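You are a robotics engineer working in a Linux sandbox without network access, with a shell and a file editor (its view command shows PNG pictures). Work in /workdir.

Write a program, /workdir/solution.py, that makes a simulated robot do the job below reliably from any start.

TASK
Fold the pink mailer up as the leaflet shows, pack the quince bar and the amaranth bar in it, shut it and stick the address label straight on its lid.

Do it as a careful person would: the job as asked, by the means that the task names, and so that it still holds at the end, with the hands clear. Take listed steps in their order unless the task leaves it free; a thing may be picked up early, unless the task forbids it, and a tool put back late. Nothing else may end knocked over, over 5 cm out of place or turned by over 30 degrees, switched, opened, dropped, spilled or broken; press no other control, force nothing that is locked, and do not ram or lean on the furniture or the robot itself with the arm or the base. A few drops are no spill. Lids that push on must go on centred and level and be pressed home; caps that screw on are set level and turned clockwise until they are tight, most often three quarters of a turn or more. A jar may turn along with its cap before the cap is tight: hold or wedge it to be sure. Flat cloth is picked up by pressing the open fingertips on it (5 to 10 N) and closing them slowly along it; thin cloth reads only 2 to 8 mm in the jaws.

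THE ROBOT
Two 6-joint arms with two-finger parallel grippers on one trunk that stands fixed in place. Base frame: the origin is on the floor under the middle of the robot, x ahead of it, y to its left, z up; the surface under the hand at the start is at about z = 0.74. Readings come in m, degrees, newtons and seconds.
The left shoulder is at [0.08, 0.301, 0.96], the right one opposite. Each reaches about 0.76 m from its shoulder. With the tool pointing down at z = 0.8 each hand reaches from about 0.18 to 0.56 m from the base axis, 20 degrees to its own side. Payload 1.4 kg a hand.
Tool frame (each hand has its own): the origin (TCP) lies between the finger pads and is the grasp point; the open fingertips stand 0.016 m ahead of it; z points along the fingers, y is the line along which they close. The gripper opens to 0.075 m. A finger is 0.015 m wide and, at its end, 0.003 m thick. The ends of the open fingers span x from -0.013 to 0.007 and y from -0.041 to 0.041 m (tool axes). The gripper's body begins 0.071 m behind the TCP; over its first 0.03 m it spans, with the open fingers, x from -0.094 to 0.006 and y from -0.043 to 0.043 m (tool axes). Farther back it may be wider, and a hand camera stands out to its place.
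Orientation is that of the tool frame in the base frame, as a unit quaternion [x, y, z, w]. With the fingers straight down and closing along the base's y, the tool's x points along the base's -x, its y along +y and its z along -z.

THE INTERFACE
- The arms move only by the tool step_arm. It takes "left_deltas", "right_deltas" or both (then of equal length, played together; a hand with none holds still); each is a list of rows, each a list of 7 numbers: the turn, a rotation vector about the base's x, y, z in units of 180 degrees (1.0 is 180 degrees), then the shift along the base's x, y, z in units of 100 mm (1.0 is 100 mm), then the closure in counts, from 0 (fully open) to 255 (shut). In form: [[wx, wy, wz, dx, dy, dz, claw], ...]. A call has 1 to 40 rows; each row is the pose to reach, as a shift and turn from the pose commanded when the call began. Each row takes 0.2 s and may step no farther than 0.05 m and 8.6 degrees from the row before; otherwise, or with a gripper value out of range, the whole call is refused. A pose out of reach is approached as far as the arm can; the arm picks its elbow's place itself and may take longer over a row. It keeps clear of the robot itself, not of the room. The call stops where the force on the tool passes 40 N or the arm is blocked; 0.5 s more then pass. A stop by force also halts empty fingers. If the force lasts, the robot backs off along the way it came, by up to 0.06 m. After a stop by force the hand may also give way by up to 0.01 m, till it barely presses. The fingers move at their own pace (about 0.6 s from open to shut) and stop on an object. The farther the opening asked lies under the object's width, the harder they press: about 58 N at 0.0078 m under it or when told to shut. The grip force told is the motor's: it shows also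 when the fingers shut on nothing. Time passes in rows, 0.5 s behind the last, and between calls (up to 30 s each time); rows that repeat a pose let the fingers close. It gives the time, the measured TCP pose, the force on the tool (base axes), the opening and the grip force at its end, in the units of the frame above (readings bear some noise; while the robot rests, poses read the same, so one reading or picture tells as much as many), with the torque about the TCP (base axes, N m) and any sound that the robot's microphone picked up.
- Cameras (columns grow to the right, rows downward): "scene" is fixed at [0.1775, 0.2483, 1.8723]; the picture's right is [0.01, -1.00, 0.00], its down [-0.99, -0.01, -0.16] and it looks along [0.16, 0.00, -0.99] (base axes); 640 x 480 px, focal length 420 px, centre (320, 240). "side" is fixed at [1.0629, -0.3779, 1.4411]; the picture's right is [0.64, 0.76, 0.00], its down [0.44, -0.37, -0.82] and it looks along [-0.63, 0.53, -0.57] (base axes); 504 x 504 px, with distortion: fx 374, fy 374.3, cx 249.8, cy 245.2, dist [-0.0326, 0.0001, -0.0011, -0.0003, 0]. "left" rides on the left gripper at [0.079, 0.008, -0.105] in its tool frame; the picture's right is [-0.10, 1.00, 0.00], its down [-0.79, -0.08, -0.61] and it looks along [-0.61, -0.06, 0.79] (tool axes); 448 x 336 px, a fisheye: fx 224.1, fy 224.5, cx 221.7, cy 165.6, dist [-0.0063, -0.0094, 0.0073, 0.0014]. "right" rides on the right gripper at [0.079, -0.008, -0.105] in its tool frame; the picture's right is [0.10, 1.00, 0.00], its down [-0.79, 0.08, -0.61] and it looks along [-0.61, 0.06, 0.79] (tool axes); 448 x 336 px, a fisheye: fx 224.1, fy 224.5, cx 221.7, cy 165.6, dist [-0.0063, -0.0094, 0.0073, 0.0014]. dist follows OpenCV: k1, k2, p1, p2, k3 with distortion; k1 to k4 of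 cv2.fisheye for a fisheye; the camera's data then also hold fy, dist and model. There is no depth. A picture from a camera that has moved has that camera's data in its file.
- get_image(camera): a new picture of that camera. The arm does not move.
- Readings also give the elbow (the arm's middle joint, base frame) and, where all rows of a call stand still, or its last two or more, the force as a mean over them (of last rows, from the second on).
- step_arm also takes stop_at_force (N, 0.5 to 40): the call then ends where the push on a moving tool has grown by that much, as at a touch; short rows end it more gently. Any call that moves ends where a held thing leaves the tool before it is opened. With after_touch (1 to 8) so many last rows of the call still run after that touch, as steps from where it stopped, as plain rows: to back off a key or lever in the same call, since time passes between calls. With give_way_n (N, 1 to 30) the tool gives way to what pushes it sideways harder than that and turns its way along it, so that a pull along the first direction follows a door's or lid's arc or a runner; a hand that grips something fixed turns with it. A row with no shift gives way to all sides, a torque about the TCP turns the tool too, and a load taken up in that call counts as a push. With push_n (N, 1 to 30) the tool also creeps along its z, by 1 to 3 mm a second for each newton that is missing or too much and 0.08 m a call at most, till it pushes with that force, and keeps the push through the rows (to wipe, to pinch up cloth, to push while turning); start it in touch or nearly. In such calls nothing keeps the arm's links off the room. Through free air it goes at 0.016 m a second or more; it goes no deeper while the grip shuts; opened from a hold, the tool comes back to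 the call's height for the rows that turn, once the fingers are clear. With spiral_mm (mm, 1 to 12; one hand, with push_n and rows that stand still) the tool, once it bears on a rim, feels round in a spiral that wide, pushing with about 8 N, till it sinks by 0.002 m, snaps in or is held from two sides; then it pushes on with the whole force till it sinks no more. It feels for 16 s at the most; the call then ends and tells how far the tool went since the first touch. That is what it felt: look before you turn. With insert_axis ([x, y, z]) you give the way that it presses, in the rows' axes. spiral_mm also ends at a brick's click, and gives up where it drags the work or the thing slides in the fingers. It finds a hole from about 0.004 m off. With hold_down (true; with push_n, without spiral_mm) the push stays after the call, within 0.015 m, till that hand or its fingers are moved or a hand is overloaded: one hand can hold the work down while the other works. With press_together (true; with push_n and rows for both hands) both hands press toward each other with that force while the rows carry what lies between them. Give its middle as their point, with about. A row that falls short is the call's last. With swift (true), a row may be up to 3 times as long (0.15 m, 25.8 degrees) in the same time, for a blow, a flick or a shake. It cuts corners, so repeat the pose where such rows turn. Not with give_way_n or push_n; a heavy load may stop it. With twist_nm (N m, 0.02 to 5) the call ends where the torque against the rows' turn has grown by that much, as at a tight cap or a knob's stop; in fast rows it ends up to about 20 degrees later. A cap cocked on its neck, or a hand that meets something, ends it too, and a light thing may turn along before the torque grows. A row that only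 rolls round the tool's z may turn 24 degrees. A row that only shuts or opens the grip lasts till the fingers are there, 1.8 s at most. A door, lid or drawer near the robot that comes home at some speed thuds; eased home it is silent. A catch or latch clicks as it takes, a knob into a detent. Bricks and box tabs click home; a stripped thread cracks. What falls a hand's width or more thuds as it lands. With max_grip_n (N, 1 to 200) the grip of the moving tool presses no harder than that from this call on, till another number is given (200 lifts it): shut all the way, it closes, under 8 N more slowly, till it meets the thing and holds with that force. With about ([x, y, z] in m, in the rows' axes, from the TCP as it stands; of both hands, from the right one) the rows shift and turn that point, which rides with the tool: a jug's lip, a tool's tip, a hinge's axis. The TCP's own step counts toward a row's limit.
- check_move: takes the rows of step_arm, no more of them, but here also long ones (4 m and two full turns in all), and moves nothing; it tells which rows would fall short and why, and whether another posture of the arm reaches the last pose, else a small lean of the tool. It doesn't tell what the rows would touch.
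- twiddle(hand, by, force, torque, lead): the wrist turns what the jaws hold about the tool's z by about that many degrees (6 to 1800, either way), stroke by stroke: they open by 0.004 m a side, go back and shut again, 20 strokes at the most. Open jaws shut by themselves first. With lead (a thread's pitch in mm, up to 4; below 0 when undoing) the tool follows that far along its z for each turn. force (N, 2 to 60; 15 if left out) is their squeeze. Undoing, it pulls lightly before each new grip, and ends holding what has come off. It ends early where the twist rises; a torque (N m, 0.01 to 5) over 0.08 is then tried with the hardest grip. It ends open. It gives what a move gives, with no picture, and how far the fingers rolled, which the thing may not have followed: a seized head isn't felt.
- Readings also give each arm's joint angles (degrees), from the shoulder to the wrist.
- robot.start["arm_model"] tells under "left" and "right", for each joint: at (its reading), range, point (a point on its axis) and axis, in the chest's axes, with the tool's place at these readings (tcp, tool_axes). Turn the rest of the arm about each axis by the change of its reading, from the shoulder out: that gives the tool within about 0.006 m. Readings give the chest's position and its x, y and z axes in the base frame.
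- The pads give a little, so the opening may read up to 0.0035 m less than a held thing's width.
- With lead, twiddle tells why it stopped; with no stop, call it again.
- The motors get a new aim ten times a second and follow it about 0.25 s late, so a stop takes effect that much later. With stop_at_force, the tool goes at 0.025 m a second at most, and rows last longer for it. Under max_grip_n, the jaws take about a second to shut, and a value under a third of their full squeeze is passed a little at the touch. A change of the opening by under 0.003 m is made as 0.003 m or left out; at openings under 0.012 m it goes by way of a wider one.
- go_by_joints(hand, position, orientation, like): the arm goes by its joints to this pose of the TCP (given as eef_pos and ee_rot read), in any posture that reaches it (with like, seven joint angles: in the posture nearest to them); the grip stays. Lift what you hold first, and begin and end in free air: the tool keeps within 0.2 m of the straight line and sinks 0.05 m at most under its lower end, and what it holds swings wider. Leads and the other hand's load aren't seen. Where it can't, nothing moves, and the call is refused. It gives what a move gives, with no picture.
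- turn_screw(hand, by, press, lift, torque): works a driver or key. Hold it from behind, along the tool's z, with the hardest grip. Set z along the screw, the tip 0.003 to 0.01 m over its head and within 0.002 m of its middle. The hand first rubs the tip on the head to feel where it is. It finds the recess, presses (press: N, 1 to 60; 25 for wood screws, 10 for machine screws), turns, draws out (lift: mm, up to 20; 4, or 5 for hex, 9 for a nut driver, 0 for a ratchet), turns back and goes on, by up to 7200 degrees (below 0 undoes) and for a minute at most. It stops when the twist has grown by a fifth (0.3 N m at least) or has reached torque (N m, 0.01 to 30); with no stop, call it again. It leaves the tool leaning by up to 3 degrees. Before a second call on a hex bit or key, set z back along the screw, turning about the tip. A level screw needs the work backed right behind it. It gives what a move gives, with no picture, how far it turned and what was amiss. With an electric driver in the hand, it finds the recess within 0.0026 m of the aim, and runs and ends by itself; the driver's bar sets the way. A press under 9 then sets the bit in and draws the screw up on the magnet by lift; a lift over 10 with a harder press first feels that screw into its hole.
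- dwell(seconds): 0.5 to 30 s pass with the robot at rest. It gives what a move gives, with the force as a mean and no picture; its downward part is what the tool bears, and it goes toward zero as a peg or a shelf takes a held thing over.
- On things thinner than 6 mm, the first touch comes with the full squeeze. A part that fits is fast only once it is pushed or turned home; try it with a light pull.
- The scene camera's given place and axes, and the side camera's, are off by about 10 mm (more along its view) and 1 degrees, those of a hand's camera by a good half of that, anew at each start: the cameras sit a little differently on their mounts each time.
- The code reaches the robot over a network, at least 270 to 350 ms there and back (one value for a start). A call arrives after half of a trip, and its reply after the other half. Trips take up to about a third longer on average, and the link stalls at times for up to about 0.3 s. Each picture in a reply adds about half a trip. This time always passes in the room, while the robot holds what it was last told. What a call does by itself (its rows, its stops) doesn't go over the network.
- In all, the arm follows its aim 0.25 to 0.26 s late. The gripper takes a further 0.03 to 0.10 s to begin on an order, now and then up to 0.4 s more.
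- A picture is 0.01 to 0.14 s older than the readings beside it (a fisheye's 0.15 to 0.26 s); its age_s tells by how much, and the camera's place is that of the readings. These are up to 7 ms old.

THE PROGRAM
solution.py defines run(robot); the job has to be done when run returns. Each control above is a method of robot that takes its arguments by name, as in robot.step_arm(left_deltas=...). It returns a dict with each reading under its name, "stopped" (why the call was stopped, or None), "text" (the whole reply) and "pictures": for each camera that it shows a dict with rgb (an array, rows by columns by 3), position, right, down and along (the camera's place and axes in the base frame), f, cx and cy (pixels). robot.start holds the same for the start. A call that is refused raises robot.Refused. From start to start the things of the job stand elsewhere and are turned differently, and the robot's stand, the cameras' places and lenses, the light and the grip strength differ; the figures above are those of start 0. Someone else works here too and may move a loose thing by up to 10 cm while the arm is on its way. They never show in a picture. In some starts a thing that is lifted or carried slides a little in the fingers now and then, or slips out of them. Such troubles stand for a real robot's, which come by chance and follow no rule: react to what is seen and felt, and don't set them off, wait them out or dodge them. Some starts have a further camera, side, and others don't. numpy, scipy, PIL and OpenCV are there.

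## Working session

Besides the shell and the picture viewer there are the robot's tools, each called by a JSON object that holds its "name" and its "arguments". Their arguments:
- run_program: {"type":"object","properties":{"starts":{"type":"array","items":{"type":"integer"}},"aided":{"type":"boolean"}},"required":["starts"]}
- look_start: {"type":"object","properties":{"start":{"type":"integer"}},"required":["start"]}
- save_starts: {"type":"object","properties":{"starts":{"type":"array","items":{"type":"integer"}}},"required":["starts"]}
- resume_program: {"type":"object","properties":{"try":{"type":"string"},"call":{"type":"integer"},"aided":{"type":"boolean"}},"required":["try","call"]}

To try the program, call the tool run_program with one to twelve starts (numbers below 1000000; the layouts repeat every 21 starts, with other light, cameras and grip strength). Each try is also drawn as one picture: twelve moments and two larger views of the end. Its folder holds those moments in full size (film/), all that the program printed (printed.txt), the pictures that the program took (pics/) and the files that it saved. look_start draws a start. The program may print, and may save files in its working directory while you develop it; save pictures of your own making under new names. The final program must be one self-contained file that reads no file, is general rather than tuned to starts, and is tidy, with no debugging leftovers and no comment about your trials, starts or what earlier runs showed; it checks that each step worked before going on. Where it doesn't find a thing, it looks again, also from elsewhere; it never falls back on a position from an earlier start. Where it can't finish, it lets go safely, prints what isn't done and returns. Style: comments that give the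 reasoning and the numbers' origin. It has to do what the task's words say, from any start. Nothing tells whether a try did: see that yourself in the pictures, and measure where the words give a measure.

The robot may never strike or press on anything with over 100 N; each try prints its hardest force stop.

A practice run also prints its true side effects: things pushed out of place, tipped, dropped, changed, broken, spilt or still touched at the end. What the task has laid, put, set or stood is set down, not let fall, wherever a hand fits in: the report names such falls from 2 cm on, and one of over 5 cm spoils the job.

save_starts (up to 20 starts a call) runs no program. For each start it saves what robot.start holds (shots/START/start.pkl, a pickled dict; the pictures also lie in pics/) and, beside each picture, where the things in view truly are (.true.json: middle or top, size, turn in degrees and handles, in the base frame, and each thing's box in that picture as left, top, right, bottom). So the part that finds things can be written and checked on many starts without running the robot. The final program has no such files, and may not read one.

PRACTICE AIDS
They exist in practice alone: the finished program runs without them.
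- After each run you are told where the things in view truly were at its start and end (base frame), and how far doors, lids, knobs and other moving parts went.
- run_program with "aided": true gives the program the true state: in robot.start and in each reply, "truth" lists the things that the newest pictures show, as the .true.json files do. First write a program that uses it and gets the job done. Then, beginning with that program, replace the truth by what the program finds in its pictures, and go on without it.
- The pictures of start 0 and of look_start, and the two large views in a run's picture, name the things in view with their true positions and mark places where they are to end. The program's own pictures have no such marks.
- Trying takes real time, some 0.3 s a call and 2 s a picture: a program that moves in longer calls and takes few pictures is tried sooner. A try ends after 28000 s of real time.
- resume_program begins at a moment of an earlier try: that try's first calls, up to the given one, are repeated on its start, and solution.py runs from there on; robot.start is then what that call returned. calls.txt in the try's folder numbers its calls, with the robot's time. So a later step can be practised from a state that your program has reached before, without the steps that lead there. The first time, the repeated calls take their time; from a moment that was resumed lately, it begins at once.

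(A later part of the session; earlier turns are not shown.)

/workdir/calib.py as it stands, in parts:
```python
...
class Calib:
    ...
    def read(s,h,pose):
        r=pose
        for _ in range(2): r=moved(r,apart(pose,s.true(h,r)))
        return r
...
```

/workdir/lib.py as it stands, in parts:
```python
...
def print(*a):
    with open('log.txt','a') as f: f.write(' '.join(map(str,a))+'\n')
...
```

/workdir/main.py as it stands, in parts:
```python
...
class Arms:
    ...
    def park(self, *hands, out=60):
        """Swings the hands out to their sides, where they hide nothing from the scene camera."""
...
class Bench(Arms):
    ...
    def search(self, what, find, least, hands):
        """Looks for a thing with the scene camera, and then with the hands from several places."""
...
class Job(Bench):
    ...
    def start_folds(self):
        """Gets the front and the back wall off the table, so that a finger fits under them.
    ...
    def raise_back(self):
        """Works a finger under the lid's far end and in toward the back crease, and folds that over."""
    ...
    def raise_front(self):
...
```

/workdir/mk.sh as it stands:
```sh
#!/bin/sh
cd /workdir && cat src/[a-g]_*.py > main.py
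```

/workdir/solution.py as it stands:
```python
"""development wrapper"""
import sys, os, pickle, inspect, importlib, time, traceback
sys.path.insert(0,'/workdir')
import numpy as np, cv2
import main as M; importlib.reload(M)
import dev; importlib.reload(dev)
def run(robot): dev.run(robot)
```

{"name": "run_program", "arguments": {"starts": [1050,301,302,303,304,305,306,307], "aided": true}}

```text
start 1050: the program ran to its end; ended at 427 s after 162 calls; force stops 0; side effects: none; picture: runs/143_start1050/film.png
truly, at the start (base frame, m): pink mailer middle [0.494, 0.119, 0.741], turned 63.0 degrees; quince bar middle [0.501, 0.56, 0.75], turned 117.0 degrees; pink mailer inside top [0.49, 0.121, 0.743], turned 63.0 degrees; amaranth bar middle [0.365, 0.464, 0.749], turned -1.0 degrees; address label middle [0.411, -0.248, 0.815], turned -89.0 degrees; pink mailer left lid wing middle [0.297, 0.105, 0.741], turned to 0.0 degrees (shut 90.0, open 0.0); pink mailer left back ear middle [0.37, 0.062, 0.741], turned to 0.0 degrees (shut 90.0, open 0.0); pink mailer left inner wall middle [0.404, -0.056, 0.741], turned to -0.0 degrees (shut 90.0, open 0.0); pink mailer left wall top middle [0.421, -0.023, 0.741], turned to -0.0 degrees (shut 90.0, open 0.0); pink mailer left outer wall middle [0.438, 0.01, 0.741], turned to -0.0 degrees (shut 90.0, open 0.0); pink mailer tuck flap middle [0.271, 0.233, 0.741], turned to -0.0 degrees (shut 90.0, open 0.0); pink mailer lid middle [0.343, 0.196, 0.741], turned to -0.0 degrees (shut 90.0, open 0.0); pink mailer right lid wing middle [0.39, 0.287, 0.741], turned to 0.0 degrees (shut 90.0, open 0.0); pink mailer back wall middle [0.417, 0.158, 0.741], turned to -0.0 degrees (shut 90.0, open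 0.0); pink mailer left front ear middle [0.519, -0.015, 0.741], turned to -0.0 degrees (shut 90.0, open 0.0); pink mailer right back ear middle [0.468, 0.253, 0.741], turned to 0.0 degrees (shut 90.0, open 0.0)
truly, at the end (base frame, m): pink mailer middle [0.392, 0.08, 0.741], turned 3.0 degrees; quince bar middle [0.501, 0.56, 0.75], turned 117.0 degrees; pink mailer inside top [0.392, 0.084, 0.743], turned 3.0 degrees; amaranth bar middle [0.365, 0.464, 0.749], turned -1.0 degrees; address label middle [0.411, -0.248, 0.815], turned -89.0 degrees; pink mailer tuck flap middle [0.387, 0.187, 0.932], turned to 0.5 degrees (shut 90.0, open 0.0); pink mailer left lid wing middle [0.286, 0.159, 0.854], turned to 0.4 degrees (shut 90.0, open 0.0); label feeder middle [0.454, -0.247, 0.777], turned -89.0 degrees; pink mailer lid middle [0.388, 0.164, 0.855], turned to -0.5 degrees (shut 90.0, open 0.0)
truly, parts that move: pink mailer left lid wing turns from 90 (shut) to 0 (open) degrees: 0 at the start, 0 to 0.5 on the way, 0.4 at the end; pink mailer left back ear turns from 90 (shut) to 0 (open) degrees: 0 at the start, -37.3 to 0.5 on the way, -18.4 at the end; pink mailer left inner wall turns from 90 (shut) to 0 (open) degrees: -0 at the start, -0 to -0 on the way, 0 at the end; pink mailer left wall top turns from 90 (shut) to 0 (open) degrees: -0 at the start, -0 to 0.8 on the way, 0.5 at the end; pink mailer left outer wall turns from 90 (shut) to 0 (open) degrees: -0 at the start, -0.1 to 4.3 on the way, 0 at the end; pink mailer tuck flap turns from 90 (shut) to 0 (open) degrees: -0 at the start, -0 to 0.6 on the way, 0.5 at the end; pink mailer lid turns from 90 (shut) to 0 (open) degrees: -0 at the start, -8.1 to 0.2 on the way, -0.5 at the end; pink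 mailer right lid wing turns from 90 (shut) to 0 (open) degrees: 0 at the start, 0 to 0.3 on the way, 0.2 at the end
Not done: fold the ears; fold the left side wall; fold the right side wall; pack the quince bar; pack the amaranth bar; fold the right wing; fold the left wing; shut the lid; stick the label on; check that the lid has stayed shut

start 301: the program ran to its end; ended at 628 s after 233 calls; force stops 0; side effects: none; picture: runs/143_start301/film.png
truly, at the start (base frame, m): pink mailer middle [0.411, -0.051, 0.741], turned 112.0 degrees; quince bar middle [0.322, 0.277, 0.75], turned -74.0 degrees; pink mailer inside top [0.407, -0.052, 0.743], turned 112.0 degrees; amaranth bar middle [0.496, 0.159, 0.749], turned 127.0 degrees; address label middle [0.377, -0.407, 0.815], turned -90.0 degrees; pink mailer left lid wing middle [0.293, -0.209, 0.741], turned to 0.0 degrees (shut 90.0, open 0.0); pink mailer lid middle [0.254, -0.115, 0.741], turned to -0.0 degrees (shut 90.0, open 0.0); pink mailer left back ear middle [0.373, -0.182, 0.741], turned to 0.0 degrees (shut 90.0, open 0.0); pink mailer back wall middle [0.331, -0.083, 0.741], turned to -0.0 degrees (shut 90.0, open 0.0); pink mailer right back ear middle [0.292, 0.017, 0.741], turned to 0.0 degrees (shut 90.0, open 0.0); pink mailer right inner wall middle [0.337, 0.131, 0.741], turned to -0.0 degrees (shut 90.0, open 0.0); pink mailer right wall top middle [0.351, 0.097, 0.741], turned to -0.0 degrees (shut 90.0, open 0.0); pink mailer tuck flap middle [0.179, -0.145, 0.741], turned to -0.0 degrees (shut 90.0, open 0.0); pink mailer right outer wall middle [0.365, 0.063, 0.741], turned to -0.0 degrees (shut 90.0, open 0.0); pink mailer right lid wing middle [0.216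, -0.02, 0.741], turned to 0.0 degrees (shut 90.0, open 0.0); pink mailer left outer wall middle [0.457, -0.164, 0.741], turned to -0.0 degrees (shut 90.0, open 0.0)
truly, at the end (base frame, m): pink mailer middle [0.392, 0.088, 0.741], turned 4.0 degrees; quince bar middle [0.55, 0.466, 0.75], turned 0.0 degrees; pink mailer inside top [0.392, 0.092, 0.743], turned 4.0 degrees; amaranth bar middle [0.423, 0.468, 0.749], turned -179.0 degrees; address label middle [0.377, -0.407, 0.815], turned -90.0 degrees; label feeder middle [0.42, -0.406, 0.777], turned -90.0 degrees; pink mailer tuck flap middle [0.385, 0.195, 0.932], turned to 0.7 degrees (shut 90.0, open 0.0); pink mailer left lid wing middle [0.285, 0.165, 0.854], turned to 0.3 degrees (shut 90.0, open 0.0); pink mailer lid middle [0.386, 0.172, 0.855], turned to -0.6 degrees (shut 90.0, open 0.0)
truly, parts that move: pink mailer left lid wing turns from 90 (shut) to 0 (open) degrees: 0 at the start, 0 to 0.3 on the way, 0.3 at the end; pink mailer lid turns from 90 (shut) to 0 (open) degrees: -0 at the start, -3.2 to 0.5 on the way, -0.6 at the end; pink mailer left back ear turns from 90 (shut) to 0 (open) degrees: 0 at the start, -27.2 to 0.4 on the way, -12.6 at the end; pink mailer back wall turns from 90 (shut) to 0 (open) degrees: -0 at the start, -0.1 to 146.4 on the way, 74.1 at the end; pink mailer right back ear turns from 90 (shut) to 0 (open) degrees: 0 at the start, -27.2 to 0.3 on the way, -12.6 at the end; pink mailer right inner wall turns from 90 (shut) to 0 (open) degrees: -0 at the start, -0 to 0.2 on the way, 0.1 at the end; pink mailer right wall top turns from 90 (shut) to 0 (open) degrees: -0 at the start, -0.2 to 0.6 on the way, 0.1 at the end; pink mailer tuck flap turns from 90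 (shut) to 0 (open) degrees: -0 at the start, -0 to 0.8 on the way, 0.7 at the end
Not done: fold the ears; fold the left side wall; fold the right side wall; pack the quince bar; pack the amaranth bar; fold the right wing; fold the left wing; shut the lid; stick the label on; check that the lid has stayed shut

start 302: the program ran to its end; ended at 392 s after 161 calls; force stops 0; side effects: none; picture: runs/143_start302/film.png
truly, at the start (base frame, m): pink mailer middle [0.454, 0.024, 0.741], turned -25.0 degrees; quince bar middle [0.397, 0.309, 0.75], turned 22.0 degrees; pink mailer inside top [0.456, 0.027, 0.743], turned -25.0 degrees; amaranth bar middle [0.545, 0.481, 0.749], turned 68.0 degrees; address label middle [0.388, -0.358, 0.815], turned -79.0 degrees; label feeder middle [0.43, -0.349, 0.777], turned -79.0 degrees; pink mailer left inner wall middle [0.276, 0.106, 0.741], turned to -0.0 degrees (shut 90.0, open 0.0); pink mailer left wall top middle [0.309, 0.091, 0.741], turned to -0.0 degrees (shut 90.0, open 0.0); pink mailer left outer wall middle [0.343, 0.075, 0.741], turned to -0.0 degrees (shut 90.0, open 0.0); pink mailer left back ear middle [0.391, 0.145, 0.741], turned to 0.0 degrees (shut 90.0, open 0.0); pink mailer left lid wing middle [0.432, 0.22, 0.741], turned to 0.0 degrees (shut 90.0, open 0.0); pink mailer left front ear middle [0.321, -0.008, 0.741], turned to -0.0 degrees (shut 90.0, open 0.0); pink mailer back wall middle [0.49, 0.102, 0.741], turned to -0.0 degrees (shut 90.0, open 0.0); pink mailer lid middle [0.525, 0.178, 0.741], turned to -0.0 degrees (shut 90.0, open 0.0); pink mailer front wall middle [0.419, -0.054, 0.741], turned to 0.0 degrees (shut 90.0, open 0.0); pink mailer tuck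 flap middle [0.558, 0.251, 0.741], turned to -0.0 degrees (shut 90.0, open 0.0)
truly, at the end (base frame, m): pink mailer middle [0.37, 0.089, 0.741], turned -1.0 degrees; quince bar middle [0.396, 0.466, 0.75], turned 0.0 degrees; pink mailer inside top [0.37, 0.093, 0.743], turned -1.0 degrees; amaranth bar middle [0.524, 0.465, 0.749], turned 0.0 degrees; address label middle [0.388, -0.358, 0.815], turned -79.0 degrees; label feeder middle [0.43, -0.349, 0.777], turned -79.0 degrees; pink mailer left lid wing middle [0.27, 0.176, 0.854], turned to 0.3 degrees (shut 90.0, open 0.0); pink mailer tuck flap middle [0.372, 0.196, 0.932], turned to 0.9 degrees (shut 90.0, open 0.0); pink mailer lid middle [0.372, 0.174, 0.855], turned to 0.8 degrees (shut 90.0, open 0.0); pink mailer left back ear middle [0.264, 0.157, 0.771], turned to -13.2 degrees (shut 90.0, open 0.0)
truly, parts that move: pink mailer left inner wall turns from 90 (shut) to 0 (open) degrees: -0 at the start, -1.3 to -0 on the way, -1.3 at the end; pink mailer left wall top turns from 90 (shut) to 0 (open) degrees: -0 at the start, -2.2 to -0 on the way, -1.1 at the end; pink mailer left outer wall turns from 90 (shut) to 0 (open) degrees: -0 at the start, -6.9 to -0 on the way, -0.5 at the end; pink mailer left back ear turns from 90 (shut) to 0 (open) degrees: 0 at the start, -27.9 to 0.4 on the way, -13.2 at the end; pink mailer left lid wing turns from 90 (shut) to 0 (open) degrees: 0 at the start, 0 to 0.3 on the way, 0.3 at the end; pink mailer left front ear turns from 90 (shut) to 0 (open) degrees: -0 at the start, -25.1 to 0.2 on the way, -11.1 at the end; pink mailer back wall turns from 90 (shut) to 0 (open) degrees: -0 at the start, -0.1 to 147 on the way, 73.1 at the end; pink mailer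 lid turns from 90 (shut) to 0 (open) degrees: -0 at the start, -4.6 to 4.5 on the way, 0.8 at the end
Not done: fold the ears; fold the left side wall; fold the right side wall; pack the quince bar; pack the amaranth bar; fold the right wing; fold the left wing; shut the lid; stick the label on; check that the lid has stayed shut

start 303: the program ran to its end; ended at 414 s after 167 calls; force stops 0; side effects: none; picture: runs/143_start303/film.png
truly, at the start (base frame, m): pink mailer middle [0.371, 0.11, 0.741], turned -71.0 degrees; quince bar middle [0.361, 0.405, 0.75], turned -94.0 degrees; pink mailer inside top [0.374, 0.111, 0.743], turned -71.0 degrees; amaranth bar middle [0.473, 0.439, 0.749], turned 123.0 degrees; address label middle [0.381, -0.34, 0.815], turned -96.0 degrees; pink mailer right front ear middle [0.326, -0.019, 0.741], turned to -0.0 degrees (shut 90.0, open 0.0); pink mailer front wall middle [0.29, 0.083, 0.741], turned to 0.0 degrees (shut 90.0, open 0.0); pink mailer right outer wall middle [0.41, -0.006, 0.741], turned to -0.0 degrees (shut 90.0, open 0.0); pink mailer right wall top middle [0.422, -0.041, 0.741], turned to -0.0 degrees (shut 90.0, open 0.0); pink mailer right inner wall middle [0.434, -0.076, 0.741], turned to -0.0 degrees (shut 90.0, open 0.0); pink mailer left front ear middle [0.256, 0.185, 0.741], turned to -0.0 degrees (shut 90.0, open 0.0); pink mailer right back ear middle [0.485, 0.035, 0.741], turned to 0.0 degrees (shut 90.0, open 0.0); pink mailer back wall middle [0.452, 0.138, 0.741], turned to -0.0 degrees (shut 90.0, open 0.0); pink mailer left outer wall middle [0.331, 0.226, 0.741], turned to -0.0 degrees (shut 90.0, open 0.0); pink mailer left wall top middle [0.319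, 0.261, 0.741], turned to -0.0 degrees (shut 90.0, open 0.0); pink mailer left back ear middle [0.416, 0.239, 0.741], turned to 0.0 degrees (shut 90.0, open 0.0)
truly, at the end (base frame, m): pink mailer middle [0.379, 0.094, 0.741], turned 2.0 degrees; quince bar middle [0.402, 0.466, 0.75], turned -180.0 degrees; pink mailer inside top [0.379, 0.098, 0.743], turned 2.0 degrees; amaranth bar middle [0.53, 0.467, 0.749], turned -179.0 degrees; address label middle [0.381, -0.34, 0.815], turned -96.0 degrees; label feeder middle [0.424, -0.345, 0.777], turned -96.0 degrees; pink mailer tuck flap middle [0.376, 0.201, 0.932], turned to 1.1 degrees (shut 90.0, open 0.0); pink mailer left lid wing middle [0.275, 0.177, 0.854], turned to 0.2 degrees (shut 90.0, open 0.0); pink mailer lid middle [0.377, 0.18, 0.855], turned to 0.8 degrees (shut 90.0, open 0.0); pink mailer left back ear middle [0.27, 0.157, 0.771], turned to -13.2 degrees (shut 90.0, open 0.0)
truly, parts that move: pink mailer right front ear turns from 90 (shut) to 0 (open) degrees: -0 at the start, -33.1 to 0.2 on the way, -15.7 at the end; pink mailer front wall turns from 90 (shut) to 0 (open) degrees: 0 at the start, -3.2 to 148.4 on the way, 87.7 at the end; pink mailer right outer wall turns from 90 (shut) to 0 (open) degrees: -0 at the start, -0 to 2.2 on the way, 0 at the end; pink mailer right wall top turns from 90 (shut) to 0 (open) degrees: -0 at the start, -0 to -0 on the way, -0 at the end; pink mailer right inner wall turns from 90 (shut) to 0 (open) degrees: -0 at the start, -0 to -0 on the way, 0 at the end; pink mailer left front ear turns from 90 (shut) to 0 (open) degrees: -0 at the start, -33.1 to 0.4 on the way, -15.7 at the end; pink mailer right back ear turns from 90 (shut) to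 0 (open) degrees: 0 at the start, -27.9 to 0.4 on the way, -13.2 at the end; pink mailer back wall turns from 90 (shut) to 0 (open) degrees: -0 at the start, -0.1 to 147.1 on the way, 73.1 at the end
Not done: fold the ears; fold the left side wall; fold the right side wall; pack the quince bar; pack the amaranth bar; fold the right wing; fold the left wing; shut the lid; stick the label on; check that the lid has stayed shut

start 304: the program ran to its end; ended at 413 s after 173 calls; force stops 0; side effects: none; picture: runs/143_start304/film.png
truly, at the start (base frame, m): pink mailer middle [0.495, -0.106, 0.741], turned 1.0 degrees; quince bar middle [0.443, 0.288, 0.75], turned -122.0 degrees; pink mailer inside top [0.495, -0.102, 0.743], turned 1.0 degrees; amaranth bar middle [0.416, 0.423, 0.749], turned 52.0 degrees; address label middle [0.314, -0.318, 0.815], turned -105.0 degrees; pink mailer left wall top middle [0.335, -0.108, 0.741], turned to -0.0 degrees (shut 90.0, open 0.0); pink mailer left inner wall middle [0.298, -0.109, 0.741], turned to -0.0 degrees (shut 90.0, open 0.0); pink mailer left outer wall middle [0.372, -0.108, 0.741], turned to -0.0 degrees (shut 90.0, open 0.0); pink mailer left back ear middle [0.386, -0.023, 0.741], turned to 0.0 degrees (shut 90.0, open 0.0); pink mailer left front ear middle [0.388, -0.191, 0.741], turned to -0.0 degrees (shut 90.0, open 0.0); pink mailer left lid wing middle [0.39, 0.061, 0.741], turned to 0.0 degrees (shut 90.0, open 0.0); pink mailer back wall middle [0.493, -0.02, 0.741], turned to -0.0 degrees (shut 90.0, open 0.0); pink mailer front wall middle [0.496, -0.191, 0.741], turned to 0.0 degrees (shut 90.0, open 0.0); label feeder middle [0.355, -0.329, 0.777], turned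 -105.0 degrees; pink mailer tuck flap middle [0.491, 0.144, 0.741], turned to -0.0 degrees (shut 90.0, open 0.0); pink mailer lid middle [0.492, 0.064, 0.741], turned to -0.0 degrees (shut 90.0, open 0.0)
truly, at the end (base frame, m): pink mailer middle [0.38, 0.091, 0.741], turned 0.0 degrees; quince bar middle [0.409, 0.464, 0.75], turned 180.0 degrees; pink mailer inside top [0.38, 0.095, 0.743], turned 0.0 degrees; amaranth bar middle [0.54, 0.464, 0.749], turned 1.0 degrees; address label middle [0.314, -0.318, 0.815], turned -105.0 degrees; label feeder middle [0.355, -0.329, 0.777], turned -105.0 degrees; pink mailer tuck flap middle [0.38, 0.197, 0.932], turned to 0.9 degrees (shut 90.0, open 0.0); pink mailer left lid wing middle [0.278, 0.174, 0.854], turned to 0.3 degrees (shut 90.0, open 0.0); pink mailer lid middle [0.38, 0.175, 0.855], turned to 0.8 degrees (shut 90.0, open 0.0); pink mailer left back ear middle [0.273, 0.156, 0.771], turned to -13.3 degrees (shut 90.0, open 0.0)
truly, parts that move: pink mailer left wall top turns from 90 (shut) to 0 (open) degrees: -0 at the start, -8.6 to 0.1 on the way, 0 at the end; pink mailer left inner wall turns from 90 (shut) to 0 (open) degrees: -0 at the start, -0.3 to -0 on the way, -0.3 at the end; pink mailer left outer wall turns from 90 (shut) to 0 (open) degrees: -0 at the start, -0 to 2.5 on the way, 0.1 at the end; pink mailer left back ear turns from 90 (shut) to 0 (open) degrees: 0 at the start, -27.9 to 0.3 on the way, -13.3 at the end; pink mailer left front ear turns from 90 (shut) to 0 (open) degrees: -0 at the start, -29.6 to 0.1 on the way, -13.8 at the end; pink mailer left lid wing turns from 90 (shut) to 0 (open) degrees: 0 at the start, 0 to 0.3 on the way, 0.3 at the end; pink mailer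 back wall turns from 90 (shut) to 0 (open) degrees: -0 at the start, -0 to 147.1 on the way, 73.5 at the end; pink mailer front wall turns from 90 (shut) to 0 (open) degrees: 0 at the start, -2.7 to 147.6 on the way, 87.3 at the end
Trouble while trying to set the bars aside: the quince bar does not lie between the fingers
Not done: fold the ears; fold the left side wall; fold the right side wall; pack the quince bar; pack the amaranth bar; fold the right wing; fold the left wing; shut the lid; stick the label on; check that the lid has stayed shut

start 305: the program ran to its end; ended at 655 s after 240 calls; force stops 0; side effects: none; picture: runs/143_start305/film.png
truly, at the start (base frame, m): pink mailer middle [0.52, 0.067, 0.741], turned 158.0 degrees; quince bar middle [0.481, 0.251, 0.75], turned -13.0 degrees; pink mailer inside top [0.519, 0.063, 0.743], turned 158.0 degrees; amaranth bar middle [0.573, 0.327, 0.749], turned 91.0 degrees; address label middle [0.458, -0.371, 0.815], turned -104.0 degrees; pink mailer right lid wing middle [0.363, -0.052, 0.741], turned to 0.0 degrees (shut 90.0, open 0.0); pink mailer right back ear middle [0.389, 0.029, 0.741], turned to 0.0 degrees (shut 90.0, open 0.0); pink mailer right inner wall middle [0.338, 0.14, 0.741], turned to -0.0 degrees (shut 90.0, open 0.0); pink mailer right wall top middle [0.372, 0.126, 0.741], turned to -0.0 degrees (shut 90.0, open 0.0); pink mailer right front ear middle [0.452, 0.185, 0.741], turned to -0.0 degrees (shut 90.0, open 0.0); pink mailer right outer wall middle [0.407, 0.112, 0.741], turned to -0.0 degrees (shut 90.0, open 0.0); pink mailer lid middle [0.458, -0.09, 0.741], turned to -0.0 degrees (shut 90.0, open 0.0); pink mailer tuck flap middle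 [0.428, -0.165, 0.741], turned to -0.0 degrees (shut 90.0, open 0.0); pink mailer back wall middle [0.489, -0.013, 0.741], turned to -0.0 degrees (shut 90.0, open 0.0); pink mailer front wall middle [0.552, 0.146, 0.741], turned to 0.0 degrees (shut 90.0, open 0.0); pink mailer left lid wing middle [0.552, -0.128, 0.741], turned to 0.0 degrees (shut 90.0, open 0.0)
truly, at the end (base frame, m): pink mailer middle [0.376, 0.086, 0.742], turned 3.0 degrees; quince bar middle [0.4, 0.464, 0.75], turned 1.0 degrees; pink mailer inside top [0.376, 0.09, 0.743], turned 3.0 degrees; amaranth bar middle [0.531, 0.464, 0.749], turned 180.0 degrees; address label middle [0.458, -0.371, 0.815], turned -104.0 degrees; pink mailer tuck flap middle [0.37, 0.195, 0.931], turned to 0.6 degrees (shut 90.0, open 0.0); label feeder middle [0.5, -0.382, 0.777], turned -104.0 degrees; pink mailer left lid wing middle [0.27, 0.165, 0.854], turned to 0.4 degrees (shut 90.0, open 0.0); pink mailer lid middle [0.371, 0.171, 0.854], turned to -0.6 degrees (shut 90.0, open 0.0); pink mailer left back ear middle [0.266, 0.145, 0.771], turned to -13.3 degrees (shut 90.0, open 0.0)
truly, parts that move: pink mailer right lid wing turns from 90 (shut) to 0 (open) degrees: 0 at the start, 0 to 0.6 on the way, 0.1 at the end; pink mailer right back ear turns from 90 (shut) to 0 (open) degrees: 0 at the start, -27.9 to 0.5 on the way, -13.3 at the end; pink mailer right inner wall turns from 90 (shut) to 0 (open) degrees: -0 at the start, -0 to -0 on the way, -0 at the end; pink mailer right wall top turns from 90 (shut) to 0 (open) degrees: -0 at the start, -0.1 to 0.6 on the way, 0.1 at the end; pink mailer right front ear turns from 90 (shut) to 0 (open) degrees: -0 at the start, -26.9 to 0.3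 on the way, -12.2 at the end; pink mailer right outer wall turns from 90 (shut) to 0 (open) degrees: -0 at the start, -0.1 to 1.8 on the way, -0 at the end; pink mailer lid turns from 90 (shut) to 0 (open) degrees: -0 at the start, -4.5 to 0.1 on the way, -0.6 at the end; pink mailer tuck flap turns from 90 (shut) to 0 (open) degrees: -0 at the start, -0 to 0.6 on the way, 0.6 at the end
Not done: fold the ears; fold the left side wall; fold the right side wall; pack the quince bar; pack the amaranth bar; fold the right wing; fold the left wing; shut the lid; stick the label on; check that the lid has stayed shut

start 306: the program ran to its end; ended at 558 s after 216 calls; force stops 0; side effects: none; picture: runs/143_start306/film.png
truly, at the start (base frame, m): pink mailer middle [0.46, 0.147, 0.741], turned 165.0 degrees; quince bar middle [0.262, 0.407, 0.75], turned -26.0 degrees; pink mailer inside top [0.459, 0.143, 0.743], turned 165.0 degrees; amaranth bar middle [0.571, 0.442, 0.749], turned 79.0 degrees; address label middle [0.323, -0.26, 0.815], turned -90.0 degrees; pink mailer right lid wing middle [0.318, 0.01, 0.741], turned to 0.0 degrees (shut 90.0, open 0.0); pink mailer right back ear middle [0.334, 0.094, 0.741], turned to 0.0 degrees (shut 90.0, open 0.0); pink mailer lid middle [0.416, -0.017, 0.741], turned to -0.0 degrees (shut 90.0, open 0.0); pink mailer tuck flap middle [0.396, -0.094, 0.741], turned to -0.0 degrees (shut 90.0, open 0.0); pink mailer back wall middle [0.438, 0.064, 0.741], turned to -0.0 degrees (shut 90.0, open 0.0); pink mailer right wall top middle [0.305, 0.188, 0.741], turned to -0.0 degrees (shut 90.0, open 0.0); pink mailer right outer wall middle [0.342, 0.179, 0.741], turned to -0.0 degrees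 (shut 90.0, open 0.0); pink mailer right inner wall middle [0.27, 0.198, 0.741], turned to -0.0 degrees (shut 90.0, open 0.0); pink mailer right front ear middle [0.377, 0.256, 0.741], turned to -0.0 degrees (shut 90.0, open 0.0); label feeder middle [0.366, -0.26, 0.777], turned -90.0 degrees; pink mailer left lid wing middle [0.515, -0.042, 0.741], turned to 0.0 degrees (shut 90.0, open 0.0)
truly, at the end (base frame, m): pink mailer middle [0.379, 0.083, 0.741], turned 4.0 degrees; quince bar middle [0.4, 0.469, 0.75], turned 0.0 degrees; pink mailer inside top [0.379, 0.087, 0.743], turned 4.0 degrees; amaranth bar middle [0.524, 0.469, 0.749], turned -1.0 degrees; address label middle [0.323, -0.26, 0.815], turned -90.0 degrees; label feeder middle [0.366, -0.26, 0.777], turned -90.0 degrees; pink mailer tuck flap middle [0.372, 0.19, 0.932], turned to 0.5 degrees (shut 90.0, open 0.0); pink mailer left lid wing middle [0.272, 0.161, 0.854], turned to 0.3 degrees (shut 90.0, open 0.0); pink mailer lid middle [0.373, 0.168, 0.855], turned to -0.6 degrees (shut 90.0, open 0.0)
truly, parts that move: pink mailer right lid wing turns from 90 (shut) to 0 (open) degrees: 0 at the start, 0 to 0.9 on the way, 0.2 at the end; pink mailer right back ear turns from 90 (shut) to 0 (open) degrees: 0 at the start, -28.2 to 0.4 on the way, -13.3 at the end; pink mailer lid turns from 90 (shut) to 0 (open) degrees: -0 at the start, -4.9 to 0.3 on the way, -0.6 at the end; pink mailer tuck flap turns from 90 (shut) to 0 (open) degrees: -0 at the start, -0 to 0.6 on the way, 0.5 at the end; pink mailer back wall turns from 90 (shut) to 0 (open) degrees: -0 at the start, -0.1 to 147.3 on the way, 74 at the end; pink mailer right wall top turns from 90 (shut) to 0 (open) degrees: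 -0 at the start, -0 to 0.7 on the way, 0.1 at the end; pink mailer right outer wall turns from 90 (shut) to 0 (open) degrees: -0 at the start, -0.1 to 2.5 on the way, 0 at the end; pink mailer right inner wall turns from 90 (shut) to 0 (open) degrees: -0 at the start, -0 to -0 on the way, 0 at the end
Not done: fold the ears; fold the left side wall; fold the right side wall; pack the quince bar; pack the amaranth bar; fold the right wing; fold the left wing; shut the lid; stick the label on; check that the lid has stayed shut

start 307: the program ran to its end; ended at 646 s after 240 calls; force stops 0; side effects: none; picture: runs/143_start307/film.png
truly, at the start (base frame, m): pink mailer middle [0.492, -0.005, 0.741], turned -180.0 degrees; quince bar middle [0.555, 0.185, 0.75], turned 86.0 degrees; pink mailer inside top [0.492, -0.009, 0.743], turned -180.0 degrees; amaranth bar middle [0.488, 0.308, 0.749], turned 176.0 degrees; address label middle [0.418, -0.44, 0.815], turned -100.0 degrees; pink mailer right back ear middle [0.384, -0.09, 0.741], turned to 0.0 degrees (shut 90.0, open 0.0); pink mailer right front ear middle [0.383, 0.078, 0.741], turned to -0.0 degrees (shut 90.0, open 0.0); pink mailer right wall top middle [0.332, -0.006, 0.741], turned to -0.0 degrees (shut 90.0, open 0.0); pink mailer right lid wing middle [0.391, -0.175, 0.741], turned to 0.0 degrees (shut 90.0, open 0.0); pink mailer right inner wall middle [0.295, -0.006, 0.741], turned to -0.0 degrees (shut 90.0, open 0.0); pink mailer right outer wall middle [0.369, -0.006, 0.741], turned to -0.0 degrees (shut 90.0, open 0.0); pink mailer back wall middle [0.492, -0.091, 0.741], turned to -0.0 degrees (shut 90.0, open 0.0); pink mailer front wall middle [0.491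, 0.08, 0.741], turned to 0.0 degrees (shut 90.0, open 0.0); pink mailer lid middle [0.493, -0.175, 0.741], turned to -0.0 degrees (shut 90.0, open 0.0); pink mailer tuck flap middle [0.493, -0.255, 0.741], turned to -0.0 degrees (shut 90.0, open 0.0); pink mailer left back ear middle [0.6, -0.089, 0.741], turned to 0.0 degrees (shut 90.0, open 0.0)
truly, at the end (base frame, m): pink mailer middle [0.38, 0.087, 0.741], turned 3.0 degrees; quince bar middle [0.396, 0.449, 0.75], turned -178.0 degrees; pink mailer inside top [0.38, 0.091, 0.743], turned 3.0 degrees; amaranth bar middle [0.531, 0.452, 0.749], turned -180.0 degrees; address label middle [0.418, -0.44, 0.815], turned -100.0 degrees; label feeder middle [0.46, -0.447, 0.777], turned -100.0 degrees; pink mailer tuck flap middle [0.374, 0.195, 0.931], turned to 0.5 degrees (shut 90.0, open 0.0); pink mailer left lid wing middle [0.273, 0.166, 0.854], turned to 0.5 degrees (shut 90.0, open 0.0); pink mailer lid middle [0.375, 0.172, 0.855], turned to -0.5 degrees (shut 90.0, open 0.0); pink mailer left back ear middle [0.269, 0.146, 0.771], turned to -13.2 degrees (shut 90.0, open 0.0)
truly, parts that move: pink mailer right back ear turns from 90 (shut) to 0 (open) degrees: 0 at the start, -27.9 to 0.5 on the way, -13.2 at the end; pink mailer right front ear turns from 90 (shut) to 0 (open) degrees: -0 at the start, -25.3 to 0.4 on the way, -11.1 at the end; pink mailer right wall top turns from 90 (shut) to 0 (open) degrees: -0 at the start, -0.1 to 0.5 on the way, 0.1 at the end; pink mailer right lid wing turns from 90 (shut) to 0 (open) degrees: 0 at the start, 0 to 0.8 on the way, 0.1 at the end; pink mailer right inner wall turns from 90 (shut) to 0 (open) degrees: -0 at the start, -0.1 to -0 on the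 way, 0 at the end; pink mailer right outer wall turns from 90 (shut) to 0 (open) degrees: -0 at the start, -0.1 to 2.7 on the way, -0 at the end; pink mailer back wall turns from 90 (shut) to 0 (open) degrees: -0 at the start, -0 to 147.2 on the way, 73.6 at the end; pink mailer front wall turns from 90 (shut) to 0 (open) degrees: 0 at the start, -0.4 to 145.7 on the way, 86.2 at the end
Not done: fold the ears; fold the left side wall; fold the right side wall; pack the quince bar; pack the amaranth bar; fold the right wing; fold the left wing; shut the lid; stick the label on; check that the lid has stayed shut
```

```bash
cd /workdir; for d in runs/143_*; do echo $d; sed -n '/== raise the back/,/== raise the front/p' $d/dev.log | grep "look {" | sed "s/'//g; s/base: None, //; s/   look //" | cut -c1-130; done
```

```text
runs/143_start1050
{x: 383, y: 83, yaw: 2, base: 0, front: 0, back: -3} true (393, 80, 2) {front: 0, back: 0}
{x: 382, y: 82, yaw: 2, base: -1, front: 2, back: -2} true (393, 80, 2) {front: 0, back: 0}
{x: 382, y: 81, yaw: 2, base: 2, front: 2, back: 1} true (392, 79, 2, tilt3) {front: 0, back: 4}
{x: 382, y: 81, yaw: 2, base: 19, front: 25, back: 18} true (392, 82, 2, tilt20) {front: 23, back: 20}
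{x: 382, y: 83, yaw: 3, base: 1, front: 21, back: 77} true (393, 80, 3) {front: 22, back: 88}
runs/143_start301
{x: 381, y: 86, yaw: 4, base: 0, front: 1, back: 0} true (393, 87, 4) {front: 0, back: 0}
{x: 380, y: 85, yaw: 4, base: -3, front: 3, back: -5} true (393, 87, 4) {front: 0, back: 0}
{x: 380, y: 84, yaw: 4, base: 0, front: 3, back: -2} true (393, 87, 4, tilt3) {front: 0, back: 3}
{x: 379, y: 87, yaw: 4, base: 17, front: 22, back: 17} true (392, 91, 4, tilt20) {front: 22, back: 20}
{x: 379, y: 86, yaw: 4, base: 8, front: -17, back: 93} true (393, 88, 4) {front: 22, back: 86}
runs/143_start302
{x: 378, y: 76, yaw: -4, base: -1, front: 3, back: -2} true (370, 76, -4) {front: 0, back: 0}
{x: 379, y: 76, yaw: -4, base: -1, front: 1, back: -2} true (370, 76, -4) {front: 0, back: 0}
{x: 379, y: 87, yaw: -2, base: 14, front: 18, back: 13} true (370, 89, -2, tilt14) {front: 18, back: 14}
{x: 379, y: 88, yaw: -1, base: -2, front: 20, back: 85} true (370, 88, -2) {front: 17, back: 86}
runs/143_start303
{x: 382, y: 79, yaw: -2, base: 0, front: 0, back: 0} true (380, 80, -1) {front: 0, back: 0}
{x: 383, y: 79, yaw: -2, base: 0, front: -1, back: 0} true (380, 80, -1) {front: 0, back: 0}
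{x: 381, y: 91, yaw: 0, base: 14, front: 16, back: 14} true (378, 94, 0, tilt14) {front: 17, back: 14}
{x: 380, y: 94, yaw: 1, base: 5, front: 6, back: 92} true (379, 94, 1) {front: 17, back: 86}
runs/143_start304
{x: 380, y: 78, yaw: -2, base: 1, front: -1, back: 1} true (380, 76, -2) {front: 0, back: 0}
{x: 380, y: 78, yaw: -2, base: 0, front: 0, back: 0} true (380, 76, -2) {front: 0, back: 0}
{x: 380, y: 90, yaw: 0, base: 15, front: 14, back: 15} true (380, 90, -1, tilt14) {front: 16, back: 14}
{x: 380, y: 92, yaw: 0, base: 1, front: 13, back: 89} true (380, 90, 0) {front: 16, back: 86}
runs/143_start305
{x: 382, y: 86, yaw: 3, base: 0, front: -1, back: 0} true (377, 84, 3) {front: 0, back: 0}
{x: 382, y: 85, yaw: 3, base: -1, front: 2, back: -1} true (377, 84, 3) {front: 0, back: 0}
{x: 383, y: 85, yaw: 3, base: 3, front: 1, back: 2} true (377, 83, 3, tilt3) {front: 0, back: 3}
{x: 383, y: 86, yaw: 4, base: 21, front: 22, back: 20} true (377, 87, 3, tilt20) {front: 22, back: 20}
{x: 382, y: 86, yaw: 3, base: 0, front: 22, back: 86} true (377, 84, 3) {front: 21, back: 86}
runs/143_start306
{x: 384, y: 85, yaw: 3, base: -1, front: 4, back: -1} true (379, 85, 4) {front: 0, back: 0}
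{x: 384, y: 85, yaw: 3, base: -2, front: 2, back: -4} true (379, 85, 4) {front: 0, back: 0}
{x: 384, y: 84, yaw: 3, base: 0, front: 2, back: -2} true (379, 84, 4, tilt2) {front: 0, back: 2}
{x: 383, y: 83, yaw: 3, base: 19, front: 24, back: 17} true (378, 86, 3, tilt20) {front: 23, back: 20}
{x: 383, y: 82, yaw: 3, base: 0, front: 22, back: 87} true (379, 83, 4) {front: 22, back: 86}
runs/143_start307
{x: 379, y: 84, yaw: 2, base: -1, front: 3, back: -1} true (380, 85, 3) {front: 0, back: 0}
{x: 379, y: 84, yaw: 2, base: 0, front: 1, back: 0} true (380, 85, 3) {front: 0, back: 0}
{x: 380, y: 83, yaw: 3, base: 4, front: 0, back: 4} true (380, 84, 3, tilt4) {front: 0, back: 4}
{x: 379, y: 83, yaw: 2, base: 21, front: 21, back: 20} true (379, 87, 2, tilt20) {front: 22, back: 20}
{x: 380, y: 85, yaw: 3, base: 0, front: 22, back: 86} true (380, 86, 3) {front: 22, back: 86}
```

```bash
cd /workdir; grep "==" runs/143_start304/dev.log runs/143_start1050/dev.log; cat > exp.py <<'E'
from main import *
def twice(job):
    job.start_folds()
    look=job.look; n=[0]
    def fake(*a):
        look(*a); n[0]+=1
        if n[0]==1: job.box['back']=8
    job.look=fake
    job.park()
    job.start_folds()
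    job.raise_back(); job.raise_front()
E
python3 - <<'E'
import re,json
t=open('/workdir/runs/143_start304/dev.log').read(); c=int(re.search(r'raise the back wall \(call (\d+)',t)[1])
json.dump({'try':'143_start304','call':c,'exp':'twice'},open('/workdir/cfg.json','w')); print(c)
E
```

```text
runs/143_start304/dev.log:== find the blank (call 0)
runs/143_start304/dev.log:== set the bars aside (call 29)
runs/143_start304/dev.log:== bring the blank within reach (call 70)
runs/143_start304/dev.log:== raise the back wall (call 126)
runs/143_start304/dev.log:== raise the front wall (call 159)
runs/143_start1050/dev.log:== find the blank (call 0)
runs/143_start1050/dev.log:== set the bars aside (call 29)
runs/143_start1050/dev.log:== bring the blank within reach (call 33)
runs/143_start1050/dev.log:== raise the back wall (call 97)
runs/143_start1050/dev.log:== raise the front wall (call 148)
126
```

{"name": "resume_program", "arguments": {"try": "143_start304", "call": 126, "aided": true}}

```text
start 304: the program ran to its end; ended at 538 s after 90 calls; force stops 0; side effects: none; picture: runs/144_start304/film.png
truly, at the start (base frame, m): pink mailer middle [0.495, -0.106, 0.741], turned 1.0 degrees; quince bar middle [0.443, 0.288, 0.75], turned -122.0 degrees; pink mailer inside top [0.495, -0.102, 0.743], turned 1.0 degrees; amaranth bar middle [0.416, 0.423, 0.749], turned 52.0 degrees; address label middle [0.314, -0.318, 0.815], turned -105.0 degrees; pink mailer left wall top middle [0.335, -0.108, 0.741], turned to -0.0 degrees (shut 90.0, open 0.0); pink mailer left inner wall middle [0.298, -0.109, 0.741], turned to -0.0 degrees (shut 90.0, open 0.0); pink mailer left outer wall middle [0.372, -0.108, 0.741], turned to -0.0 degrees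 (shut 90.0, open 0.0); pink mailer left back ear middle [0.386, -0.023, 0.741], turned to 0.0 degrees (shut 90.0, open 0.0); pink mailer left front ear middle [0.388, -0.191, 0.741], turned to -0.0 degrees (shut 90.0, open 0.0); pink mailer left lid wing middle [0.39, 0.061, 0.741], turned to 0.0 degrees (shut 90.0, open 0.0); pink mailer back wall middle [0.493, -0.02, 0.741], turned to -0.0 degrees (shut 90.0, open 0.0); pink mailer front wall middle [0.496, -0.191, 0.741], turned to 0.0 degrees (shut 90.0, open 0.0); label feeder middle [0.355, -0.329, 0.777], turned -105.0 degrees; pink mailer tuck flap middle [0.491, 0.144, 0.741], turned to -0.0 degrees (shut 90.0, open 0.0); pink mailer lid middle [0.492, 0.064, 0.741], turned to -0.0 degrees (shut 90.0, open 0.0)
truly, at the end (base frame, m): pink mailer middle [0.381, 0.078, 0.741], turned -1.0 degrees; quince bar middle [0.409, 0.464, 0.75], turned 180.0 degrees; pink mailer inside top [0.381, 0.082, 0.743], turned -1.0 degrees; amaranth bar middle [0.54, 0.464, 0.749], turned 1.0 degrees; address label middle [0.314, -0.318, 0.815], turned -105.0 degrees; label feeder middle [0.355, -0.329, 0.777], turned -105.0 degrees; pink mailer tuck flap middle [0.383, 0.184, 0.932], turned to 0.8 degrees (shut 90.0, open 0.0); pink mailer left lid wing middle [0.28, 0.164, 0.854], turned to 0.3 degrees (shut 90.0, open 0.0); pink mailer lid middle [0.382, 0.162, 0.855], turned to 0.8 degrees (shut 90.0, open 0.0); pink mailer left back ear middle [0.275, 0.145, 0.771], turned to -12.6 degrees (shut 90.0, open 0.0)
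truly, parts that move: pink mailer left wall top turns from 90 (shut) to 0 (open) degrees: -0 at the start, -15.3 to -0 on the way, -3.5 at the end; pink mailer left inner wall turns from 90 (shut) to 0 (open) degrees: -0 at the start, -1.1 to -0 on the way, -1.1 at the end; pink mailer left outer wall turns from 90 (shut) to 0 (open) degrees: -0 at the start, -0 to 2.7 on the way, 0.1 at the end; pink mailer left back ear turns from 90 (shut) to 0 (open) degrees: 0 at the start, -27.1 to 0.3 on the way, -12.6 at the end; pink mailer left front ear turns from 90 (shut) to 0 (open) degrees: -0 at the start, -28.9 to 0.1 on the way, -13.5 at the end; pink mailer left lid wing turns from 90 (shut) to 0 (open) degrees: 0 at the start, 0 to 0.3 on the way, 0.3 at the end; pink mailer back wall turns from 90 (shut) to 0 (open) degrees: -0 at the start, -0 to 146.3 on the way, 73.4 at the end; pink mailer front wall turns from 90 (shut) to 0 (open) degrees: 0 at the start, -0.4 to 147.5 on the way, 87.2 at the end
```

```bash
cd /workdir; cut -c1-170 runs/144_*/dev.log | sed "s/'//g" | head -75
```

```text
127 261s from_above:928<start_folds scene box=(380,76,-2) quince=(409,464,750,180) amaranth=(540,464,749,1) label=(314,-318,815,-105)
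128 267s start_folds:1340 R[30,-151,120]w75f3 
129 267s start_folds:1341 right 
   look {x: 380, y: 78, yaw: -2, base: 0, front: 1, back: 1} true (380, 76, -2) {base: None, front: 0, back: 0}
130 273s start_folds:1346 L[-25,74,13]w0f3 R[-31,-99,13]w60f1 
131 275s feel_table:1251<start_folds R[-31,-100,6]w60f17 
132 277s feel_table:1254<start_folds R[-31,-100,12]w60f4 
   level right -0.0
133 280s start_folds:1350 L[-26,75,1]w0f19 R[-30,-104,5]w60f16 
134 283s start_folds:1353 L[-27,74,2]w0f18 R[-30,-83,8]w61f14 
135 286s start_folds:1357 (lf18) R[-31,-4,136]w60f2 box=(381,76,-2,tilt3) back=3
136 289s start_folds:1360 
137 291s start_folds:1361 L[-26,76,2]w0f18 R[-31,-57,138]w60f5 
138 295s start_folds:1362 (lf17) R[29,-88,20]w0f4 
139 299s start_folds:1364 L[44,13,85]w0f6 box=(381,76,-2,tilt4)
140 304s pin:1263<start_folds L[42,15,-1]w0f23 box=(381,76,-2)
141 306s start_folds:1366 (lf21) R[32,-79,44]w0f2 
142 309s start_folds:1367 (lf22) R[30,-135,109]w0f4 
143 313s start_folds:1369 L[10,150,159]w0f1 box=(380,76,-2,tilt4)
144 317s park:813<start_folds L[-190,463,209]w0f2 R[-158,-629,210]w0f6 
145 317s from_above:928<start_folds scene 
146 323s start_folds:1340 R[30,-150,120]w75f2 
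147 323s start_folds:1341 right 
   look {x: 380, y: 77, yaw: -2, base: 5, front: 0, back: 5} true (380, 76, -2, tilt4) {base: None, front: 0, back: 4}
148 329s start_folds:1346 L[-24,76,13]w0f3 R[-30,-99,14]w60f2 
149 331s feel_table:1251<start_folds R[-31,-100,6]w60f16 
150 333s feel_table:1254<start_folds R[-32,-100,11]w60f1 
   level right -0.2
151 336s start_folds:1350 L[-26,77,1]w0f19 R[-30,-103,6]w60f14 box=(380,75,-2,tilt3)
152 339s start_folds:1353 L[-27,75,2]w0f21 R[-30,-82,8]w61f15 
153 343s start_folds:1357 (lf21) R[-31,-13,132]w60f8 box=(381,94,-2,tilt50) front=13 back=50 LT=-15
154 345s start_folds:1360 
155 348s start_folds:1361 L[-27,76,1]w0f19 R[-32,-57,137]w60f6 box=(381,77,-2,tilt17) front=0 back=17 LT=-2
156 351s start_folds:1362 (lf19) R[29,-90,18]w0f5 box=(381,78,-2,tilt20) LO=3 back=20
157 355s start_folds:1364 L[45,12,86]w0f6 
158 360s pin:1263<start_folds L[43,12,-1]w0f18 box=(380,76,-2) front=34
159 362s start_folds:1366 (lf18) R[30,-85,37]w0f7 front=49
160 366s start_folds:1367 (lf18) R[30,-135,108]w0f4 front=22
161 369s start_folds:1369 L[10,151,159]w0f4 box=(380,80,-2,tilt20)
162 374s park:813<start_folds L[-191,465,210]w0f1 R[-158,-630,209]w0f2 
163 374s from_above:928<start_folds scene 
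164 380s start_folds:1340 R[30,-151,120]w75f1 LO=0
165 380s start_folds:1341 right 
   look {x: 380, y: 79, yaw: -2, base: 20, front: 21, back: 20} true (380, 80, -2, tilt20) {base: None, front: 22, back: 20}
166 385s park:813 R[-159,-631,210]w75f2 
167 385s from_above:928<start_folds scene 
168 391s start_folds:1340 R[29,-151,120]w75f5 
169 391s start_folds:1341 right 
   look {x: 380, y: 79, yaw: -2, base: 20, front: 21, back: 20} true (380, 80, -2, tilt20) {base: None, front: 22, back: 20}
170 397s start_folds:1346 L[-25,75,14]w0f2 R[-31,-100,12]w60f2 box=(380,76,-2,tilt2)
171 399s feel_table:1251<start_folds R[-31,-101,6]w60f14 box=(380,76,-2)
172 401s feel_table:1254<start_folds R[-31,-100,12]w60f3 box=(380,76,-2,tilt2)
   level right -0.2
173 404s start_folds:1350 L[-26,77,1]w0f20 R[-31,-103,5]w60f16 box=(380,76,-2) front=18 back=0
174 406s start_folds:1353 L[-27,75,2]w0f20 R[-25,-62,12]w60f4 box=(380,76,-2,tilt6) front=29 back=6
175 410s start_folds:1357 (lf21) R[-31,-10,133]w60f8 box=(381,89,-2,tilt42) front=35 back=42 LT=-10
176 413s start_folds:1360 
177 415s start_folds:1361 L[-27,76,1]w0f20 R[-31,-56,138]w60f5 box=(380,75,-2,tilt10) front=21 back=10 LT=-4
178 419s start_folds:1362 (lf18) R[30,-89,19]w0f5 box=(380,76,-2,tilt12)
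179 423s start_folds:1364 L[44,13,85]w0f4 
180 428s pin:1263<start_folds L[43,13,-1]w0f21 box=(380,75,-2) front=42
181 429s start_folds:1366 (lf20) R[31,-85,37]w0f6 front=52
182 433s start_folds:1367 (lf21) R[30,-135,108]w0f2 front=24
183 436s start_folds:1369 L[11,151,159]w0f2 box=(380,76,-2,tilt12)
184 441s park:813<start_folds L[-191,463,210]w0f2 R[-157,-629,210]w0f6 
185 441s from_above:928<start_folds scene 
186 447s start_folds:1340 R[30,-150,119]w75f3 
187 447s start_folds:1341 right 
   look {x: 380, y: 77, yaw: -2, base: 13, front: 22, back: 13} true (380, 76, -2, tilt12) {base: None, front: 24, back: 12}
188 447s from_above:928<look scene 
   look {x: 379, y: 77, yaw: -2, base: 10, front: 25, back: 10} true (380, 76, -2, tilt12) {base: None, front: 24, back: 12}
189 447s from_above:928<start_folds scene 
190 452s start_folds:1340<raise_back R[31,-150,119]w75f1 
191 452s start_folds:1341<raise_back right 
   look {x: 380, y: 77, yaw: -2, base: 13, front: 23, back: 13} true (380, 76, -2, tilt12) {base: None, front: 24, back: 12}
```

```bash
cd /workdir; echo '{}' > cfg.json; ./mk.sh; cp main.py solution.py; cp main.py tmp/solution_145.py; python3 -c "
import random; random.seed(5)
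print([21*random.randrange(1000,40000)+l for l in (1,3,5,9,11,13,14,16,18,20,7,0)])"
```

```text
[372541, 514419, 750461, 60909, 661826, 363754, 92372, 236875, 176817, 532685, 666547, 360339]
```

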